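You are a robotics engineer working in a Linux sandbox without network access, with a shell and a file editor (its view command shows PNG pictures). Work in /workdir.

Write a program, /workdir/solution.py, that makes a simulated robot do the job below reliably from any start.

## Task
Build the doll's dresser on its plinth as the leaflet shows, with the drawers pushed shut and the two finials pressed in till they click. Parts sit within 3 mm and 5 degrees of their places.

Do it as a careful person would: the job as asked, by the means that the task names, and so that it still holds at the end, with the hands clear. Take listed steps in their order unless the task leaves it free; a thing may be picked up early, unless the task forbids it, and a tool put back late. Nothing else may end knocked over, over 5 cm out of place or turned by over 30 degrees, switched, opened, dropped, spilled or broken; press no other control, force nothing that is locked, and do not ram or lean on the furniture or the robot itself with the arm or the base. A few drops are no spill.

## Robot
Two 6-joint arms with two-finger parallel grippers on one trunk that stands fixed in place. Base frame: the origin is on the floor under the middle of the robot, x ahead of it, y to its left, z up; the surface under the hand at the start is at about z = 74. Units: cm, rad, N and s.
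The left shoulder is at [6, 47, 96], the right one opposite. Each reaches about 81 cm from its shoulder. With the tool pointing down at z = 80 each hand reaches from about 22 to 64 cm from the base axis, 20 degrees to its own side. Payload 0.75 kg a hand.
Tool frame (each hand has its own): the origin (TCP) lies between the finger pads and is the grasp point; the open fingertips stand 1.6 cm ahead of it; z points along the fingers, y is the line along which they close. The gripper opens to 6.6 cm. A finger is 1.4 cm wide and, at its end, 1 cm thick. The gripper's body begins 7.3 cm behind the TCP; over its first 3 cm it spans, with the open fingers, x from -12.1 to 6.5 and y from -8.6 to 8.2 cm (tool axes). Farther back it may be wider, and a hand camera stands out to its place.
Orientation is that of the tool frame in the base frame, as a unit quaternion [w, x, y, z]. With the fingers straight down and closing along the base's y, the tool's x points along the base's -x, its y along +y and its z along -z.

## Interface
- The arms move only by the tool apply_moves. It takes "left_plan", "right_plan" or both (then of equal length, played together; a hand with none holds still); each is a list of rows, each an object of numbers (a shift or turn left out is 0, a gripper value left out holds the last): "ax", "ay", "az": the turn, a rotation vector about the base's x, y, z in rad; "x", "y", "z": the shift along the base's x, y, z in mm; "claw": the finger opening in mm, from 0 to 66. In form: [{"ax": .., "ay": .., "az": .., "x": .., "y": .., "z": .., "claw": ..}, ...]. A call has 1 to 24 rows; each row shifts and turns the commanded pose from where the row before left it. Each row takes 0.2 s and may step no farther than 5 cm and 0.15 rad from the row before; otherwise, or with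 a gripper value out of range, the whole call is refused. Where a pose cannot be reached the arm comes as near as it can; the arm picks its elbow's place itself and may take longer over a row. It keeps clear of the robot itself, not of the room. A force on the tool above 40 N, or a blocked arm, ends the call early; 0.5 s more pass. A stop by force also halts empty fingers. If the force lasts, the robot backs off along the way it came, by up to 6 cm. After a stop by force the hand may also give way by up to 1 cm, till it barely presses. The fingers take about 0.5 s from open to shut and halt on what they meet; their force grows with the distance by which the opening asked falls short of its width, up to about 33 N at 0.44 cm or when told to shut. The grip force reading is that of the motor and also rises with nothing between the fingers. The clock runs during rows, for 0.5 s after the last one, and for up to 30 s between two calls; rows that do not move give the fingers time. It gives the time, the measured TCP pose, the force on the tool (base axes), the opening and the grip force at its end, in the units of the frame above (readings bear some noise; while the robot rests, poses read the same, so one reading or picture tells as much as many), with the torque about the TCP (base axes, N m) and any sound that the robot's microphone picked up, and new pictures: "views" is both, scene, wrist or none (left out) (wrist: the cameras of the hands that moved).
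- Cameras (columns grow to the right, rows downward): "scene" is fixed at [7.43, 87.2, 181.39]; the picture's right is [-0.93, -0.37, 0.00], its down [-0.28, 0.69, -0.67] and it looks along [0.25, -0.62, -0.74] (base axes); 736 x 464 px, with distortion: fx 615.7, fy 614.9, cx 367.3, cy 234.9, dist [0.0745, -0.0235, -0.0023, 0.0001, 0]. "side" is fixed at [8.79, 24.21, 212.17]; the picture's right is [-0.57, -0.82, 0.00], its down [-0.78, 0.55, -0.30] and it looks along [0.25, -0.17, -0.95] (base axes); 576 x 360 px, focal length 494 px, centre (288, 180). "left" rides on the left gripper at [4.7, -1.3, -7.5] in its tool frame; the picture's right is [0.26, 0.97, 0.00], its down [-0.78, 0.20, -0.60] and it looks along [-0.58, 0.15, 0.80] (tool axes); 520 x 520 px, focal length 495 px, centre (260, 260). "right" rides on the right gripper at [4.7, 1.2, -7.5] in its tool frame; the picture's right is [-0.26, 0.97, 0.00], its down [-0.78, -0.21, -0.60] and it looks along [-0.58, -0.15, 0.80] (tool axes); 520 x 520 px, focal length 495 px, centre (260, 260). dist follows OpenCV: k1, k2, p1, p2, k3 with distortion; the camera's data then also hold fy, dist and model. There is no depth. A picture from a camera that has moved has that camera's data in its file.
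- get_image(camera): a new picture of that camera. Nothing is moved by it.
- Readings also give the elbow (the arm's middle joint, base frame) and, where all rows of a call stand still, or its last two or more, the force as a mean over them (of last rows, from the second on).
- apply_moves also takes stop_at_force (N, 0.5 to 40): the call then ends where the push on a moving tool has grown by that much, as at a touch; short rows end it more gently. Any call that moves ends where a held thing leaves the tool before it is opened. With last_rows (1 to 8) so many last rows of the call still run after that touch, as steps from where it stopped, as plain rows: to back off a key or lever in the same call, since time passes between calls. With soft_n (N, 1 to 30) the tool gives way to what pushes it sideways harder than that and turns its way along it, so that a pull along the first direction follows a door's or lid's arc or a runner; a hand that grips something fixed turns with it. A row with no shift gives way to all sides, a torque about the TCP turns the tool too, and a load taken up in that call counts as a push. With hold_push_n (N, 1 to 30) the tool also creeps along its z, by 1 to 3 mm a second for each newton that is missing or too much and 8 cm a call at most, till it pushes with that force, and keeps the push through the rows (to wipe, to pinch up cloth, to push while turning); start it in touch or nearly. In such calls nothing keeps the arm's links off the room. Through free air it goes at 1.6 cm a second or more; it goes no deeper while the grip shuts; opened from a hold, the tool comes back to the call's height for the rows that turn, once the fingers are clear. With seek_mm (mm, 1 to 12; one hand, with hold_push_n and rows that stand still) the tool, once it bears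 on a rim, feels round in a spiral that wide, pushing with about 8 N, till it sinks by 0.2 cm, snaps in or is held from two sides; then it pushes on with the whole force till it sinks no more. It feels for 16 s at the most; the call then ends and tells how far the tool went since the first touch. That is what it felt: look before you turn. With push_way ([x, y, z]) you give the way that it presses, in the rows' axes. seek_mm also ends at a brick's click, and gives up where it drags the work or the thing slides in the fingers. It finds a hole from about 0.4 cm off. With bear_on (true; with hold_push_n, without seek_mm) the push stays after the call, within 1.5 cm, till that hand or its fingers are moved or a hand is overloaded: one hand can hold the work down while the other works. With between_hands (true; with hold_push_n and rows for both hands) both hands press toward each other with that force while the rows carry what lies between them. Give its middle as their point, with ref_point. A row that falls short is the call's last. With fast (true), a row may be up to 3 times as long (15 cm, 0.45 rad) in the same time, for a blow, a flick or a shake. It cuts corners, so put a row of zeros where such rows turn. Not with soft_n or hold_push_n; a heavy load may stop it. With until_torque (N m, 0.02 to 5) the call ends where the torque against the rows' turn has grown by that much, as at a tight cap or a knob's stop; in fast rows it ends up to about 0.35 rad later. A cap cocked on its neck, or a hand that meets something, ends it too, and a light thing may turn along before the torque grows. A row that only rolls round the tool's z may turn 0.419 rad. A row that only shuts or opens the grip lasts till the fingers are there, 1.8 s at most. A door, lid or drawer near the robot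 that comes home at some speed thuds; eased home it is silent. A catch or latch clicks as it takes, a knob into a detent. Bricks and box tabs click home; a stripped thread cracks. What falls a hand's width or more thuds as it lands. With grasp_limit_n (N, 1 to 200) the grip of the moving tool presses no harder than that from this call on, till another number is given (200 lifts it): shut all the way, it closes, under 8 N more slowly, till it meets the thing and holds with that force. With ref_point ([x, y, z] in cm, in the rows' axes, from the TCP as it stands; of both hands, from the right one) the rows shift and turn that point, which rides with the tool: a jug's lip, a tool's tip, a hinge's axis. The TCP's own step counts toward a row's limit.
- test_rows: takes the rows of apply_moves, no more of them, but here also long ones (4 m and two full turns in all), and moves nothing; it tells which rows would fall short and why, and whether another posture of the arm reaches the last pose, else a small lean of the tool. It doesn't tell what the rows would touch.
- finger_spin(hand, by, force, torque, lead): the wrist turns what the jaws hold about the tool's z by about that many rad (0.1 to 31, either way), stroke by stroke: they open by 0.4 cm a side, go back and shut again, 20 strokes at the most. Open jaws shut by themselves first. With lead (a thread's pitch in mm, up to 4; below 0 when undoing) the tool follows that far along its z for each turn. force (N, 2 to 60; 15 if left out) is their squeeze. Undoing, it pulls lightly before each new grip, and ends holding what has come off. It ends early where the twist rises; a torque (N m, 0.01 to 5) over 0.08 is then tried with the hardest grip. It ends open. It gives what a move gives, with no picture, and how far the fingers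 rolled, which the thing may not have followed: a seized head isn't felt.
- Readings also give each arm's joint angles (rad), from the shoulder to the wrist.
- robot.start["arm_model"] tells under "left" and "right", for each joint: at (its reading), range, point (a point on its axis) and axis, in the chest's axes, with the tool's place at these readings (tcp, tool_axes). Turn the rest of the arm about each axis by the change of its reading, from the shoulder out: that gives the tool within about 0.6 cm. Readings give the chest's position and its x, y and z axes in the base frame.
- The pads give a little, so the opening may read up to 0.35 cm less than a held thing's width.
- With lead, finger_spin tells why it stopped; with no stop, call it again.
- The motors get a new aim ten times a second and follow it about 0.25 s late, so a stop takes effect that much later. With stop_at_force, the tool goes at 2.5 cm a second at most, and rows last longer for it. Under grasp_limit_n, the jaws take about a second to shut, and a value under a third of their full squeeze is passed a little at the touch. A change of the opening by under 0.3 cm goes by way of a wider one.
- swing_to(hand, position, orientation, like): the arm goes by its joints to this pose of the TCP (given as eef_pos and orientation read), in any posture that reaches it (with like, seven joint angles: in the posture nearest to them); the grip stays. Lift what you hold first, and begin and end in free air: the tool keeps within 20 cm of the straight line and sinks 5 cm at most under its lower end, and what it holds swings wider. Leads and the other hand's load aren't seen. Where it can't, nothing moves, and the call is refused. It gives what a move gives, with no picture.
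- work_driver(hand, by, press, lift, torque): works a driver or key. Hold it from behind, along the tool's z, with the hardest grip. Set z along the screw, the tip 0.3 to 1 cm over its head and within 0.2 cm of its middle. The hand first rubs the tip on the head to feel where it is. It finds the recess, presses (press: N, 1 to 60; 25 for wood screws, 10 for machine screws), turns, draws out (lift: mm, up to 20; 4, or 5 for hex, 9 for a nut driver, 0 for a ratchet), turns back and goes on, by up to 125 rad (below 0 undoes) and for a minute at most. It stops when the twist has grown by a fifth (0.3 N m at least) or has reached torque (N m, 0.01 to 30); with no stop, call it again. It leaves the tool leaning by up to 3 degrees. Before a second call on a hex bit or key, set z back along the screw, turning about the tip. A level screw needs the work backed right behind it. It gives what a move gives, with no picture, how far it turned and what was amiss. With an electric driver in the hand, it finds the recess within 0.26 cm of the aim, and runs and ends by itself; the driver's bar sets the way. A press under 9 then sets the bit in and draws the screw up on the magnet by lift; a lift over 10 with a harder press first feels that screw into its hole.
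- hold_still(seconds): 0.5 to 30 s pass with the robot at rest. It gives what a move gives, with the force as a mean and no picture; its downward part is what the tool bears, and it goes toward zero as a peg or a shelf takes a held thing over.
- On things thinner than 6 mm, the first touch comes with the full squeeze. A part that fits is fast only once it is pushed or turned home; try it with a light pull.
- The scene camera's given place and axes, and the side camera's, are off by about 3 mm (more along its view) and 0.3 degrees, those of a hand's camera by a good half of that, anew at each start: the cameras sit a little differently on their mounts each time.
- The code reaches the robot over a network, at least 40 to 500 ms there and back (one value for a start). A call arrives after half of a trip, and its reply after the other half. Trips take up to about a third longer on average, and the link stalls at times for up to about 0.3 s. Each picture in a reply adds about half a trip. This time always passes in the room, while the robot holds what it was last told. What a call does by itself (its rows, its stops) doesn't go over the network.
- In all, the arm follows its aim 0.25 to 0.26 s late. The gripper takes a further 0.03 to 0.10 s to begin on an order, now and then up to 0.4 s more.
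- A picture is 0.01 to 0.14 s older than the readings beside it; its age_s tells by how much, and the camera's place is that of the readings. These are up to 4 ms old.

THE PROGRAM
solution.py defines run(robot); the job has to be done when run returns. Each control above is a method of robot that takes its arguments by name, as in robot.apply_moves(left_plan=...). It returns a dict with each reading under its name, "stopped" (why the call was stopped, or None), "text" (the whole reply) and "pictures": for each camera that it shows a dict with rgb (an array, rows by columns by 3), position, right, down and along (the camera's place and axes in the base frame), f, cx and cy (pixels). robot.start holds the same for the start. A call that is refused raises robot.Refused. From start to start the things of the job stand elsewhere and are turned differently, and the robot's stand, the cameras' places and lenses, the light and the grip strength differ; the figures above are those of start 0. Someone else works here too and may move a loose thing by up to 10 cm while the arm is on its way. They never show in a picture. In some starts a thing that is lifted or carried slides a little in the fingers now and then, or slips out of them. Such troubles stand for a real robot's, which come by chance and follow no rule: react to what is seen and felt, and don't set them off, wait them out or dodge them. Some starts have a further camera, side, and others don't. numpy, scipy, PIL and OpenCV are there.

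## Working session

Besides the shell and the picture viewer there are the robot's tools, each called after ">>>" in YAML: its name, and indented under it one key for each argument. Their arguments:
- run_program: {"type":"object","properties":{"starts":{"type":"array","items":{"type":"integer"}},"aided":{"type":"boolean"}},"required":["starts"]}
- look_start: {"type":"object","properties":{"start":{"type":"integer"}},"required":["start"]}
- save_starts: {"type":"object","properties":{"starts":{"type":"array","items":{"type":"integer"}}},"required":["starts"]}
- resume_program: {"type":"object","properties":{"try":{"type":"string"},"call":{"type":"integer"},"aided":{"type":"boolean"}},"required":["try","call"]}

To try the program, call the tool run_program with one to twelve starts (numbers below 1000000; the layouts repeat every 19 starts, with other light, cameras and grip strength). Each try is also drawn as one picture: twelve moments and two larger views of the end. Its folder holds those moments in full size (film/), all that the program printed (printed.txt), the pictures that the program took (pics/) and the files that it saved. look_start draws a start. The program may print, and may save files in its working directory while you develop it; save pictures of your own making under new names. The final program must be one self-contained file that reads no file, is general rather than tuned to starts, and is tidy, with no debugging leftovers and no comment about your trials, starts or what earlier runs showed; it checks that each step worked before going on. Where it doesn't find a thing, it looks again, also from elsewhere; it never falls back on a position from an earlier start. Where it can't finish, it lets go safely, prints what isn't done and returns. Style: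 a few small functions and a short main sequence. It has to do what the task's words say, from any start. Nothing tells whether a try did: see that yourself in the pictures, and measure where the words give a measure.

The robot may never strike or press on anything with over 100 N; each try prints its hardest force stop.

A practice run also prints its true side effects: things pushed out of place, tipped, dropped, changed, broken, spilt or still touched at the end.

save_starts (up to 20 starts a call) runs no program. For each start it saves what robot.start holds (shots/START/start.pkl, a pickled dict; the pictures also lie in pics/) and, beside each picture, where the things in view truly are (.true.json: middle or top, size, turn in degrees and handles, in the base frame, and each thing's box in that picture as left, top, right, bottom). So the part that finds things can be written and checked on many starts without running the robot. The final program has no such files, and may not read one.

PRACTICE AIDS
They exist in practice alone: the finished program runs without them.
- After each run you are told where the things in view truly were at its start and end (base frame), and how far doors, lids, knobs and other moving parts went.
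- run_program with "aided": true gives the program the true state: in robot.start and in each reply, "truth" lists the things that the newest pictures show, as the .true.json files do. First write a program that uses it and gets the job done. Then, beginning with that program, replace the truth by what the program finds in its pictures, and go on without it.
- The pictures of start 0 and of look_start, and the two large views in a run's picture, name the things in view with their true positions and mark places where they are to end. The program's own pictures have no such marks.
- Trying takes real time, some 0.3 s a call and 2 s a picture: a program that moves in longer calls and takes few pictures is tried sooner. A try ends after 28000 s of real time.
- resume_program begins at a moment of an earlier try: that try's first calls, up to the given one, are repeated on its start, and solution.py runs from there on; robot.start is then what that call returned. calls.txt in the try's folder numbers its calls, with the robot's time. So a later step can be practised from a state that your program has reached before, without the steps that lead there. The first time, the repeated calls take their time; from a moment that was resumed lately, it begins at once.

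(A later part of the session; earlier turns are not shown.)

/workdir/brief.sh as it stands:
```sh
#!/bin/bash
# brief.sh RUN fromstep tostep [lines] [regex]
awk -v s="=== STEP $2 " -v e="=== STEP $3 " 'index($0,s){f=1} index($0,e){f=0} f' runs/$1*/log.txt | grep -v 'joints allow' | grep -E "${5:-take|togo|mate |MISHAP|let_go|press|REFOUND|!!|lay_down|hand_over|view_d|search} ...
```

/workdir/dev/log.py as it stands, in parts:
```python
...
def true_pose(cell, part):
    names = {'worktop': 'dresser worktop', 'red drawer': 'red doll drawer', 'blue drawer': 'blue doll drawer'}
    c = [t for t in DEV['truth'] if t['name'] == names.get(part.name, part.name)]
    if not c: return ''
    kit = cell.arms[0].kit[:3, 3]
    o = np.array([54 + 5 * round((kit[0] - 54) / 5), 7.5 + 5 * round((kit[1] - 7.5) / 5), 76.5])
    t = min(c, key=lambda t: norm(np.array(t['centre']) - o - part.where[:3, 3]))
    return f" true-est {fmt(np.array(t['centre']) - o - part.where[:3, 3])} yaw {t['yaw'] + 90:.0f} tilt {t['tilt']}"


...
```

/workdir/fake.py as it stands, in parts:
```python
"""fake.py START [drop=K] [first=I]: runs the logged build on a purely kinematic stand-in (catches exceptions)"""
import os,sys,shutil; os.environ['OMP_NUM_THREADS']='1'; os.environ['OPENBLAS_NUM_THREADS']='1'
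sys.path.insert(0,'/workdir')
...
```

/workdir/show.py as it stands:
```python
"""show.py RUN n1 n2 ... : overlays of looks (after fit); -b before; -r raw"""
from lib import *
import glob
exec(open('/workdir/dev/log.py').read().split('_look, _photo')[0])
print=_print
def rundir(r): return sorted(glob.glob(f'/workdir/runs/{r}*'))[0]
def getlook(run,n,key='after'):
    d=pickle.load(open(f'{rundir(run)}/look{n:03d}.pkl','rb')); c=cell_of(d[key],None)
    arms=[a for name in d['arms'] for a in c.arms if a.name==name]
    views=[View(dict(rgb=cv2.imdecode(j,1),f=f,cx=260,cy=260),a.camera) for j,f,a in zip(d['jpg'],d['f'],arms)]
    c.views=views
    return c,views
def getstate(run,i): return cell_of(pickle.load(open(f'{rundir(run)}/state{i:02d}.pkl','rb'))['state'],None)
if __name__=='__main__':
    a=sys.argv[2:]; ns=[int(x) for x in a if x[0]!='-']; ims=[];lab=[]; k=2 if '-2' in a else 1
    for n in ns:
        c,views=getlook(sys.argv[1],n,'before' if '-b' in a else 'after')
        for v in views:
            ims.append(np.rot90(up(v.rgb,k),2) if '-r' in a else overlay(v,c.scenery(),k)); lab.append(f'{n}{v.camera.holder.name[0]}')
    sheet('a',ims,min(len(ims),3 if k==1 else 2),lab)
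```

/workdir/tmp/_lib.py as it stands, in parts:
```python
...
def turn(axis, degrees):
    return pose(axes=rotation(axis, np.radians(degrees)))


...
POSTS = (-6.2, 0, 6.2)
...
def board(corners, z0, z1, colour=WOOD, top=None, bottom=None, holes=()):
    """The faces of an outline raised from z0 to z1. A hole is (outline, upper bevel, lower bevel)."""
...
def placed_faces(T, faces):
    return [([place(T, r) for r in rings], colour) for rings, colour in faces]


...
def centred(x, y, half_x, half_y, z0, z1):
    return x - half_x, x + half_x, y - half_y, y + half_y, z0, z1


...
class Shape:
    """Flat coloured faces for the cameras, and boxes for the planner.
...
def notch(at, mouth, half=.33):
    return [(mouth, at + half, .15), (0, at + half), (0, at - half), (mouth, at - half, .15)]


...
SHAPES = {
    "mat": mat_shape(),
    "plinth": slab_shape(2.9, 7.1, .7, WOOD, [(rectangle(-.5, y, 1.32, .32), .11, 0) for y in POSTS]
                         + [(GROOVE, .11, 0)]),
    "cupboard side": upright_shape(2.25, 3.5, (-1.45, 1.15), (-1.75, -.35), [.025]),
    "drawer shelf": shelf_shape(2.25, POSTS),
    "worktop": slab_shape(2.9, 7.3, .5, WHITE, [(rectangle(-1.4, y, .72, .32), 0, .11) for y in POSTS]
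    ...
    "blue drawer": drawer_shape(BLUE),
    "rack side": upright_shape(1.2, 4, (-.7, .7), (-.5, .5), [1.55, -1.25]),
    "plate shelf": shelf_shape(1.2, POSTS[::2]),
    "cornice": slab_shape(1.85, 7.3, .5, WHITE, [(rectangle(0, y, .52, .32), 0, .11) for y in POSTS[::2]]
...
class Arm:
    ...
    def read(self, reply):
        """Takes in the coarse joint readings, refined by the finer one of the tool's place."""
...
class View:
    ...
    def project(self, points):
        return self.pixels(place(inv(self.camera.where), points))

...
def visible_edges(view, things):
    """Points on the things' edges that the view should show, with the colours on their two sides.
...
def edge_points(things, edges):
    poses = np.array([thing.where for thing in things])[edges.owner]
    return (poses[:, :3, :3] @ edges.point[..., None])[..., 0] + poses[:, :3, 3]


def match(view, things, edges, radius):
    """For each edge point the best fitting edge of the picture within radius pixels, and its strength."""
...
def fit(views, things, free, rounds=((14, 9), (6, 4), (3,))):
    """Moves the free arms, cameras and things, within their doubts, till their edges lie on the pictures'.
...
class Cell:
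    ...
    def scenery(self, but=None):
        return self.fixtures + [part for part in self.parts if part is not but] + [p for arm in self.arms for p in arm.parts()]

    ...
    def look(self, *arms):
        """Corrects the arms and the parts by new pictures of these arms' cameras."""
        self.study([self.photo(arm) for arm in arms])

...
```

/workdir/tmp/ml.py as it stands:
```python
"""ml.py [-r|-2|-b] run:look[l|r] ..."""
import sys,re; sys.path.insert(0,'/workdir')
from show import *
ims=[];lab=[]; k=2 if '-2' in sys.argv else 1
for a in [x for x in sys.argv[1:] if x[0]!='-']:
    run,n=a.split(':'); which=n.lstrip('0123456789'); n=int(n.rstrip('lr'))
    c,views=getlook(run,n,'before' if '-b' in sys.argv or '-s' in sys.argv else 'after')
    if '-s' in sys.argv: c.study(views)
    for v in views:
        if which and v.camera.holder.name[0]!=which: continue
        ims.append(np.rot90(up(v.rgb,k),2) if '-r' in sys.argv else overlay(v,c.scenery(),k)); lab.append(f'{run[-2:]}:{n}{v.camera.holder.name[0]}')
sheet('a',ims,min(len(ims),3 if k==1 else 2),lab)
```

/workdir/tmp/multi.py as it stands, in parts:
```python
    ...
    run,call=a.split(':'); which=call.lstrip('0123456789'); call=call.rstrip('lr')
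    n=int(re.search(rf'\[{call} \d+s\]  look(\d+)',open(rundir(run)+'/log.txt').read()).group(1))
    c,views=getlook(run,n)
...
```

```bash
cd /workdir && python3 tmp/ml.py -2 019_start39:80l 019_start40:80l; W=150 ./brief.sh 019_start40 12 14 60
```

```text
451 take ps at [-17.5 -18.2 1.1] right w2.4 at [ 0. -4.8 0. ] z[ 0. 0.1 -0.99] cam[ 0. -1. -0.1]
458 hand_over 
461 take ps at [-14.7 1.15 9.31] left w0.6 at [-0.9 1.5 0. ] z[1. 0. 0.] cam[ 0. -1. 0.]
476 ps 118/176 togo 3.51 off -35.6 +0.5 +2.7|+0.3 -1.0 -0.0 T +0.6 -0.5 -0.2 yaw 0 tilt 0
481 ps 121/170 togo 1.98 off -20.2 -1.1 +1.0|-0.1 -0.1 -0.0 T +0.2 -0.9 -0.5 yaw 0 tilt 1
481 mate rs [ 0.8 -6.2 13.4] 84/104 off -0.4 -1.1 -0.2|+1.5 +0.1 +0.3 T +0.4 -0.9 +0.2 yaw 0 tilt 2
481 mate rs [ 0.8 6.2 13.4] 49/68 off -0.3 -0.9 -0.1|+1.4 +0.4 +0.0 T +0.3 -1.1 +0.1 yaw -1 tilt 2
486 ps 124/144 togo 0.88 off -8.0 -0.7 +1.3|-0.3 +0.5 -0.1 T +1.0 -0.3 +0.2 yaw 0 tilt 1
486 mate rs [ 0.8 -6.2 13.4] 41/101 off +1.0 -2.1 +0.1|+3.3 +1.2 +0.7 T +3.0 +1.1 +0.9 yaw 0 tilt 5
486 mate rs [ 0.8 6.2 13.4] 28/47 off +1.2 -0.3 +0.3|+1.0 +1.6 +0.1 T +0.8 -0.7 -0.3 yaw 0 tilt 3
486 REFOUND rs 41/101 -> 87/103 by +1.7 +1.4 +1.1|-2.7 +3.6 +0.3 T +1.3 -0.3 -0.1 yaw 0 tilt 5
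489 ps 112/131 togo 0.60 off -4.9 +0.0 +1.1|+0.3 -0.6 +0.2 T +0.9 -0.0 -0.6 yaw 0 tilt 1
489 mate rs [ 0.8 -6.2 13.4] 84/106 off +1.9 -0.1 +0.6|+0.6 +2.8 +0.5 T +1.1 -0.9 +0.4 yaw 0 tilt 4
489 let_go 
494 ps 123/201 togo 0.61 off -6.3 -0.6 +0.3|+0.1 +1.7 +0.2 T +1.3 -0.4 -0.8 yaw 0 tilt 6
494 view_dresser 
499 ps 156/190 togo 0.53 off -5.8 -0.5 -0.2|-0.1 +2.0 -0.1 T +0.8 -0.5 -0.3 yaw 0 tilt 6
499 press ps 0.0
503 ps 153/172 togo 0.52 off -5.6 -0.2 -0.4|-0.0 +3.0 +0.1 T +0.6 -0.8 -0.1 yaw 0 tilt 6
509 ps 192/198 togo 0.04 off -0.6 -0.0 -0.5|+0.0 -0.5 +0.1 T +0.6 +0.0 -0.0 yaw 0 tilt 0
509 take ps at [ 0.9 21.5 1.1] left w2.4 at [0. 4.8 0. ] z[ 0. -0.21 -0.98] cam[ 0. 1. -0.2]
516 hand_over 
521 take ps at [-12.43 -9.23 7.2 ] right w0.6 at [-0.5 0. 0. ] z[0.87 0.5 0. ] cam[-0.5 0.9 0. ]
532 MISHAP in travel no free way for the right arm
541 ps 50/116 togo 3.98 off -38.9 -0.6 -1.1|-0.4 -0.5 +1.1 T +5.9 -0.4 -1.4 yaw 0 tilt 0
541 REFOUND ps 50/116 -> 106/147 by -2.9 -0.5 +4.8|-0.2 -1.3 -0.5 T +0.3 -0.3 -0.9 yaw 0 tilt 0
548 ps 113/132 togo 1.94 off -19.4 +0.5 +1.4|+0.1 -0.1 +0.4 T +0.4 -0.5 +0.1 yaw 0 tilt 1
552 ps 119/123 togo 0.88 off -8.0 -0.0 +0.8|+0.0 -0.2 -0.3 T +1.0 -1.0 -0.3 yaw 0 tilt 1
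553 let_go 
558 ps 174/234 togo 0.64 off -6.2 +0.5 +0.4|-0.3 +2.2 +0.5 T +1.2 -0.5 -0.9 yaw 1 tilt 5
558 press ps 0.0
562 ps 298/300 togo 0.63 off -6.1 +0.6 +0.1|-0.0 +3.4 +0.7 T +1.1 -0.6 -0.6 yaw 1 tilt 5
568 ps 209/217 togo 0.05 off -0.7 +0.4 -0.2|-0.0 -0.4 +0.0 T +0.7 -1.4 -0.3 yaw 0 tilt 0
```

```bash
cd /workdir && grep -n "look" runs/019_start40*/log.txt | awk -F'look' '{print $2}' | cut -c1-80 | sed -n '78,90p'; python3 tmp/ml.py -2 019_start40:85
```

```text
76 l -0.7 +1.6 +0.7|+0.1 +0.4 -0.1 all 440/530
77 l -2.7 -2.4 +0.4|-0.2 -0.0 -0.3 r +0.9 -0.2 +1.2|+0.3 -0.2 -0.1 all 764/858
78 l -0.0 +0.2 -0.4|+0.0 -0.0 +0.1 r -0.4 +0.4 -0.5|+0.0 -0.0 +0.0 all 653/759
79 l +0.8 +0.3 +0.1|+0.1 -0.2 +0.1 r +0.1 -0.3 +0.3|-0.0 -0.0 -0.0 all 709/804
80 l +0.5 -0.7 +0.5|-0.3 +0.0 +0.3 all 326/370
81 l -0.4 -0.5 +0.5|-0.3 -0.3 -0.2 r +0.4 +0.2 -0.3|-0.2 -0.1 +0.0 all 805/900
82 l -0.3 -0.0 -0.6|+0.1 -0.2 -0.1 r -0.1 +0.1 -0.1|-0.0 -0.1 +0.0 all 790/885
83 l -0.3 +0.0 +0.6|-0.1 +0.1 -0.0 r +0.1 +0.1 +0.2|+0.0 +0.0 -0.0 all 816/917
84 r -0.4 -0.4 -0.1|+0.1 +0.2 -0.3 all 624/638
85 r -0.5 -0.4 -0.3|-0.1 +0.2 +0.1 all 326/361
86 l +4.5 +1.9 -1.6|+0.5 -0.5 +0.4 r +0.2 -0.2 +0.6|-0.1 -0.0 +0.0 all 1081/1223
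87 l -0.3 -0.5 +1.9|-0.1 -0.3 -0.1 r -0.4 +1.5 +1.2|+0.2 -0.0 +0.0 all 837/1086
88 l -0.2 -0.2 +0.1|-0.0 -0.0 -0.0 r +0.0 -0.2 +0.1|-0.1 -0.1 -0.0 all 888/1067
```

View /workdir/tmp/a.png

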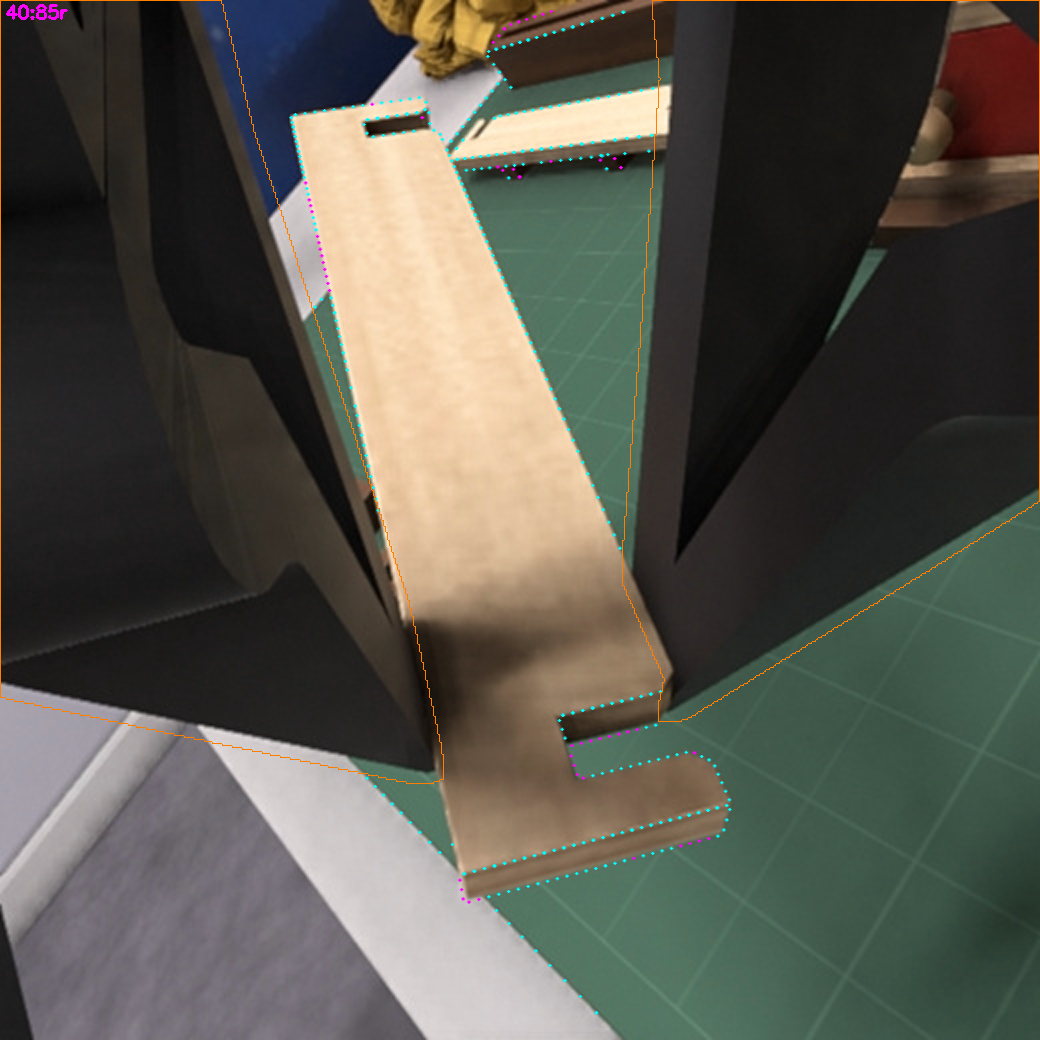

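```bash
cd /workdir && cat > tmp/t72.py <<'E'
import os,sys; os.environ['OMP_NUM_THREADS']='1'; sys.path.insert(0,'/workdir')
from show import *
import re,multiprocessing
def shelf(depth,notches,h):
    corners = [(-depth, -7.1), (depth, -7.1)] + [c for at in notches for c in notch(at, depth)[::-1]]
    return Shape(board(corners + [(depth, 7.1), (-depth, 7.1)], -h, h), [centred(0, 0, depth, 7.1, -.3, .3)])
def one(a):
    run,n=a; out=[]
    for h in (.25,.265,.28,.3):
        SHAPES['plate shelf']=shelf(1.2,POSTS[::2],h)
        c,views=getlook(run,n)
        p=[p for p in c.held if p.name=='plate shelf']
        if not p: return None
        p=p[0]; p.doubt=4*p.doubt; p.home=p.pose
        fit(views,c.scenery(),[p],((6,4),(3,2)))
        th=c.scenery(); hit=[]
        for v in views:
            e=visible_edges(v,th); t,w=match(v,th,e,3); m=((t-v.project(edge_points(th,e)))*e.normal).sum(1); k=e.owner==th.index(p)
            hit+=list(np.exp(-(m[k]/.8)**2)*(w[k]>.05))
        out.append(np.mean(hit))
    return out
jobs=[]
for s in (39,40,41,43,45):
    L=open(rundir(f'019_start{s}')+'/log.txt').read().split('=== STEP 12')[1].split('=== STEP 14')[0]
    jobs+=[(f'019_start{s}',int(n)) for n in re.findall(r' look(\d+) ',L)][:14]
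with multiprocessing.Pool(2) as P: R=np.array([r for r in P.map(one,jobs) if r])
print(len(R),R.mean(0).round(3),np.bincount(R.argmax(1)))
E
time python3 tmp/t72.py; grep -h "open 0\.[0-9]*/[1-9]" runs/019_start40*/log.txt runs/019_start39*/log.txt | grep -o "open.*" | uniq -c | awk '{print $3}' | cut -d/ -f1 | uniq | tr '\n' ' '
```

```text
44 [0.64 0.68 0.78 0.71] [ 0  0 39  5]
0.55 0.54 0.5 0.0 0.44 0.45 0.03 0.0 0.02 0.0 0.56 0.55 0.47 0.0 0.48 0.0 0.03 0.01 0.57 0.54 0.52 0.03 0.44 0.0 0.55 0.59 0.48 0.0 0.48 0.03 
real	0m31.321s
user	0m53.737s
sys	0m3.344s
```

```bash
cd /workdir && cat > tmp/t73.py <<'E'
import os,sys; os.environ['OMP_NUM_THREADS']='1'; sys.path.insert(0,'/workdir')
from show import *
import re,multiprocessing
def ntc(at,mouth,half,bev=.15,end=0): return [(mouth, at + half, bev), (end, at + half), (end, at - half), (mouth, at - half, bev)]
def shelf(depth,notches,h=.28,half=.33,bev=.15,end=0):
    corners = [(-depth, -7.1), (depth, -7.1)] + [c for at in notches for c in ntc(at, depth,half,bev,end)[::-1]]
    return Shape(board(corners + [(depth, 7.1), (-depth, 7.1)], -h, h), [centred(0, 0, depth, 7.1, -.3, .3)])
def upr(depth, height, foot, head, notches,half=.345,bev=.15,end=0,dz=0,h=.3):
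    tip = height + .9
    corners = [(-depth, -height), (foot[0], -height), (foot[0], -tip, .15), (foot[1], -tip, .15),
               (foot[1], -height), (depth, -height), (depth, height), (head[1], height), (head[1], tip, .15),
               (head[0], tip, .15), (head[0], height), (-depth, height)]
    corners += [corner for at in notches for corner in ntc(at+dz, -depth, half,bev,end)]
    return Shape(placed_faces(turn(X, 90), board(corners, -h, h)), [])
MAKE={'plate shelf':lambda **k: shelf(1.2,POSTS[::2],**k),'drawer shelf':lambda **k: shelf(2.25,POSTS,**k),
 'rack side':lambda **k: upr(1.2, 4, (-.7, .7), (-.5, .5), [1.55, -1.25],**k),'cupboard side':lambda **k: upr(2.25, 3.5, (-1.45, 1.15), (-1.75, -.35), [.025],**k)}
def one(a):
    run,n,name,key,vals=a; out=[]
    for h in vals:
        SHAPES[name]=MAKE[name](**{key:h})
        c,views=getlook(run,n)
        p=[p for p in c.parts if p.name==name and p.edges_found>60]
        if not p: return None
        p=max(p,key=lambda p:p.edges_found); p.doubt=4*p.doubt; p.home=p.pose
        fit(views,c.scenery(),[p],((4,3,2),))
        th=c.scenery(); hit=[]
        for v in views:
            e=visible_edges(v,th); t,w=match(v,th,e,3); m=((t-v.project(edge_points(th,e)))*e.normal).sum(1); k=e.owner==th.index(p)
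            hit+=list(np.exp(-(m[k]/.8)**2)*(w[k]>.05))
        out.append(np.mean(hit))
    return out
for name,st,key,vals in [('drawer shelf',3,'h',(.265,.28,.29,.3)),('plate shelf',12,'half',(.31,.33,.35,.37)),('plate shelf',12,'bev',(.1,.15,.2)),('plate shelf',12,'end',(-.06,-.03,0,.03)),
   ('rack side',10,'half',(.3,.315,.33,.345,.36)),('rack side',10,'bev',(.1,.15,.2)),('rack side',10,'end',(-.03,0,.03,.06)),('rack side',10,'dz',(-.03,0,.03)),('cupboard side',0,'half',(.3,.315,.33,.345,.36)),('cupboard side',0,'dz',(-.05,-.025,0,.025))]:
    jobs=[]
    for s in (39,40,43,45):
        L=open(rundir(f'019_start{s}')+'/log.txt').read().split(f'=== STEP {st} ')[1].split(f'=== STEP {st+2} ')[0]
        jobs+=[(f'019_start{s}',int(n),name,key,vals) for n in re.findall(r' look(\d+) ',L)][:8]
    with multiprocessing.Pool(2) as P: R=np.array([r for r in P.map(one,jobs) if r])
    print(name,key,vals,len(R),(R.mean(0)*100).round(1),np.bincount(R.argmax(1)),flush=True)
E
time python3 tmp/t73.py
```

```text
drawer shelf h (0.265, 0.28, 0.29, 0.3) 26 [79.2 81.7 81.  79.3] [ 1 14  7  4]
plate shelf half (0.31, 0.33, 0.35, 0.37) 30 [74.6 75.7 73.3 71.6] [ 8 14  6  2]
plate shelf bev (0.1, 0.15, 0.2) 30 [75.6 75.7 75.7] [10  7 13]
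plate shelf end (-0.06, -0.03, 0, 0.03) 30 [75.2 75.9 75.7 75.1] [ 7 12 10  1]
rack side half (0.3, 0.315, 0.33, 0.345, 0.36) 29 [53.9 55.  56.7 57.  55.5] [ 3  1 11 13  1]
rack side bev (0.1, 0.15, 0.2) 29 [54.1 57.  54.3] [ 4 22  3]
rack side end (-0.03, 0, 0.03, 0.06) 29 [56.9 57.  56.4 55.7] [11 13  3  2]
rack side dz (-0.03, 0, 0.03) 29 [57.6 57.  55.5] [17 11  1]
cupboard side half (0.3, 0.315, 0.33, 0.345, 0.36) 21 [58.9 59.2 59.5 59.8 59.5] [2 7 2 2 8]
cupboard side dz (-0.05, -0.025, 0, 0.025) 21 [59.  59.8 59.8 59.5] [2 6 4 9]
real	1m57.350s
user	3m13.082s
sys	0m15.636s
```

```bash
cd /workdir && for s in 38 56; do echo "--- $s"; awk '/=== STEP 12/{f=1} f' runs/019_start$s/log.txt | awk '/fit_in/{g=1} g' | grep -v "joints allow" | head -34 | sed -E 's/ +/ /g; s/changed [^t]*//; s/plate shelf/ps/; s/rack side/rs/; s/^\[([0-9]+) [0-9]+s\]/\1/; s/true-est/T/; s/ F \[.*//' | cut -c1-130; done
```

```text
--- 38
468 fit_in ps to [ 0.8 0. 12.15]
475 look81 l +0.6 -1.6 +1.0|-0.3 +0.1 -0.3 r -0.4 +0.0 +1.1|+0.0 -0.1 +0.1 all 644/790
475 ps 90/150 togo 3.38 off -31.5 -0.7 +2.0|-0.6 -0.9 +2.7 T +0.5 -0.3 -0.5 yaw 3 tilt 1
475 REFOUND ps 90/150 -> 95/144 by -0.2 +0.0 +0.1|+0.0 -0.0 +0.1 T +0.4 -0.5 -0.5 yaw 3 tilt 1
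475 REFOUND rs 22/41 -> 28/43 by -0.4 -0.4 -0.1|+0.0 +0.3 -0.0 T +0.8 +0.3 +0.2 yaw -1 tilt 0
475 pass_gate 2.4
476 l move +3.9 +1.6 -0.7 miss +0.2 -1.0 -0.2|-0.3 +0.1 -0.3
477 l move -0.2 +1.0 +0.2 miss +0.2 +0.5 +0.4|-0.2 -0.3 +0.1
478 l move +8.3 -0.5 -0.4 miss -1.2 -1.0 -0.3|-0.0 +0.0 -0.1
480 look82 l -0.2 +0.0 -0.2|+0.1 -0.1 -0.0 r -0.0 +0.1 +0.2|-0.0 +0.0 +0.0 all 590/710
480 ps 84/137 togo 2.04 off -20.6 -0.7 +0.3|+0.2 -0.1 -0.1 T -0.4 -0.3 +0.2 yaw 0 tilt 1
480 REFOUND rs 25/44 -> 24/31 by -0.5 -0.6 +0.1|+0.3 +0.3 +0.1 T +0.6 +0.0 +0.0 yaw -1 tilt 1
480 pass_gate 1.2
481 l move +4.6 +0.7 +0.7 miss -0.7 -1.5 +0.2|+0.2 -0.2 -0.3
482 l move +0.7 +1.5 -0.2 miss -1.0 +0.9 +0.2|-0.1 +0.3 +0.2
483 l move +1.0 -0.9 -0.2 miss -0.7 +0.4 -0.2|+0.1 -0.3 -0.0
484 l move +9.2 -0.4 +0.2 miss -1.2 -0.6 -0.6|+0.1 +0.1 -0.1
486 look83 l -0.5 -0.3 +0.0|-0.0 -0.1 -0.0 r -0.2 +0.1 -0.4|-0.0 -0.0 +0.0 all 514/625
486 ps 101/129 togo 0.94 off -9.1 -0.9 +0.4|+0.1 +0.1 -0.1 T +0.1 -0.1 +0.1 yaw 0 tilt 1
486 mate rs [ 0.8 -6.2 13.4] 80/105 off +0.4 -0.7 +0.2|+1.5 +1.2 +0.2 T -0.4 -1.3 -0.2 yaw -1 tilt 2
487 l move +4.5 +0.8 +0.6 miss -0.7 -1.1 -0.2|-0.0 +0.0 -0.2
489 look84 l -0.8 +0.4 -1.5|+0.1 +0.0 +0.1 r -1.1 +0.2 -1.1|-0.1 +0.0 +0.1 all 464/636
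489 ps 77/122 togo 0.74 off -6.6 -0.4 -0.7|+0.1 +0.1 +0.1 T +1.6 -1.6 +1.2 yaw 0 tilt 1
489 mate worktop [0. 0. 8.9] 187/209 off +1.3 -0.2 +0.1|+0.1 +2.4 -0.1 T +2.7 -0.8 +0.9 yaw -1 tilt 3
489 mate back panel [2.23 0. 8.9 ] 53/59 off +0.3 -1.9 +0.0|-0.2 +0.1 -0.1 T +3.4 +0.9 -0.0 yaw 0 tilt 2
489 mate rs [ 0.8 -6.2 13.4] 84/107 off +1.1 -2.2 +0.2|+2.0 +1.8 +0.5 T +2.9 +0.2 -0.2 yaw -1 tilt 3
489 mate rs [ 0.8 6.2 13.4] 3/24 off +0.6 -2.2 +0.0|-0.7 -0.3 +0.2 T +5.4 -0.8 -0.0 yaw -1 tilt 4
489 let_go 
491 l move -12.0 +0.7 +0.1 miss -0.3 -0.5 -0.9|+0.1 +0.1 -0.0
492 l move -23.0 +1.4 +0.2 miss +0.2 -0.0 -0.4|+0.1 -0.1 +0.1
492 seat 
494 look85 l +0.6 -0.5 +1.6|-0.0 -0.2 +0.0 r +0.9 -0.1 +1.0|+0.1 -0.1 -0.2 all 526/842 MISSED ps 17/185
494 ps 17/185 togo 0.42 off -4.8 +0.0 -0.1|-2.7 -0.1 +0.0 T -30.2 -6.0 -3.4 yaw 21 tilt 3
494 mate rs [ 0.8 -6.2 13.4] 70/93 off -0.9 +3.2 -0.1|-2.1 -0.8 +0.2 T -0.1 -1.2 +0.1 yaw 0 tilt 3
--- 56
585 fit_in ps to [ 0.8 0. 12.15]
593 look111 l +0.9 +1.7 -0.0|+0.3 +0.0 +0.3 r -0.7 +0.3 +0.1|+0.0 -0.0 +0.1 all 660/860
593 ps 85/121 togo 3.45 off -34.4 +1.5 -1.4|+0.7 -0.9 +0.5 T -0.6 -0.5 -0.1 yaw 0 tilt 0
593 pass_gate 2.4
594 l move +6.8 -0.7 +2.4 miss -0.6 -1.4 +1.0|-0.1 +0.2 -0.3
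595 l move +0.6 +1.4 -1.0 miss +0.3 -0.1 -0.1|-0.2 -0.0 +0.1
596 l move +8.2 +0.1 +0.1 miss -0.0 -0.6 +0.7|-0.2 +0.1 +0.1
598 look112 l -0.1 -0.2 -0.2|-0.0 -0.1 +0.0 r -0.1 +0.0 +0.2|-0.0 -0.1 -0.0 all 687/752
598 ps 78/100 togo 1.87 off -18.8 -0.1 +1.5|-0.1 -0.2 +0.0 T -1.2 -0.9 +0.0 yaw 0 tilt 1
598 pass_gate 1.2
599 l move +3.2 +0.1 -0.4 miss -0.6 -0.9 +0.1|-0.1 +0.1 -0.2
600 l move +0.6 +0.9 -0.1 miss +0.2 +0.6 -0.3|-0.1 +0.3 -0.1
601 l move +8.3 -0.6 +0.3 miss -0.6 -1.8 +0.7|-0.0 -0.0 +0.0
603 look113 l -1.3 +0.1 -0.4|-0.0 -0.2 +0.1 r -0.7 +0.3 -0.8|-0.1 -0.1 +0.1 all 613/701
603 ps 108/113 togo 0.98 off -9.0 -1.9 +1.3|-0.2 -0.2 -0.3 T +0.0 -1.1 +0.2 yaw 0 tilt 1
603 mate rs [ 0.8 -6.2 13.4] 46/55 off +0.8 -3.4 +0.3|+3.6 +1.3 +0.1 T +2.2 +0.4 -0.3 yaw -1 tilt 4
603 mate rs [ 0.8 6.2 13.4] 6/27 off +0.5 -2.7 -0.0|-0.2 -0.1 +0.1 T +5.5 -0.3 +1.0 yaw 0 tilt 6
604 l move +4.8 +1.8 -0.2 miss -1.1 -0.9 -0.3|-0.0 +0.1 -0.2
606 look114 l -1.2 -0.1 -0.4|-0.1 -0.2 +0.0 r -0.8 +0.2 -0.7|-0.1 -0.2 +0.1 all 547/680
606 ps 104/106 togo 0.74 off -6.4 -0.9 +0.4|-0.2 +0.0 -0.5 T +1.4 -1.1 +0.1 yaw 0 tilt 1
606 mate worktop [0. 0. 8.9] 188/200 off +1.2 -0.1 +0.6|-0.3 +2.1 -0.2 T +2.8 +0.1 +0.4 yaw 0 tilt 3
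606 mate back panel [2.23 0. 8.9 ] 13/13 off +1.0 -0.7 -0.9|-0.2 +2.3 -0.1 T +3.7 +0.7 +0.9 yaw 0 tilt 3
606 mate rs [ 0.8 -6.2 13.4] 40/55 off +0.7 -3.4 +0.2|+3.8 +1.0 +0.2 T +5.3 +0.4 +0.8 yaw -1 tilt 5
606 mate rs [ 0.8 6.2 13.4] 5/22 off +0.8 -3.4 +0.0|+1.9 +0.7 +0.2 T +6.2 +2.4 -0.0 yaw -1 tilt 4
606 let_go 
608 l move -12.0 -0.0 +0.1 miss +1.2 +1.3 -0.6|-0.2 +0.0 +0.2
609 l move -23.0 -0.1 +0.3 miss +1.4 +1.5 -1.3|+0.1 +0.1 +0.2
609 seat 
611 look115 l +0.9 +0.0 +0.3|-0.1 -0.0 -0.1 r +0.6 -0.2 +0.4|+0.1 -0.0 -0.2 all 495/926 MISSED cupboard side 17/49 MISSED ps 5/165
611 ps 5/165 togo 0.69 off -7.2 +2.5 +0.1|-1.6 +0.2 -0.1 T -41.8 -1.5 -11.6 yaw -16 tilt 32
611 view_dresser 
616 look116 l +0.1 +0.3 -0.8|+0.0 +0.4 +0.1 r +1.2 -0.6 +0.0|+0.1 +0.2 -0.1 all 1669/2091 MISSED ps 14/225
616 ps 14/225 togo 0.69 off -7.7 +1.6 +0.2|-1.2 +0.1 -0.1 T -129.3 +77.4 -58.7 yaw 235 tilt 120
616 search ['ps'] -> []
```

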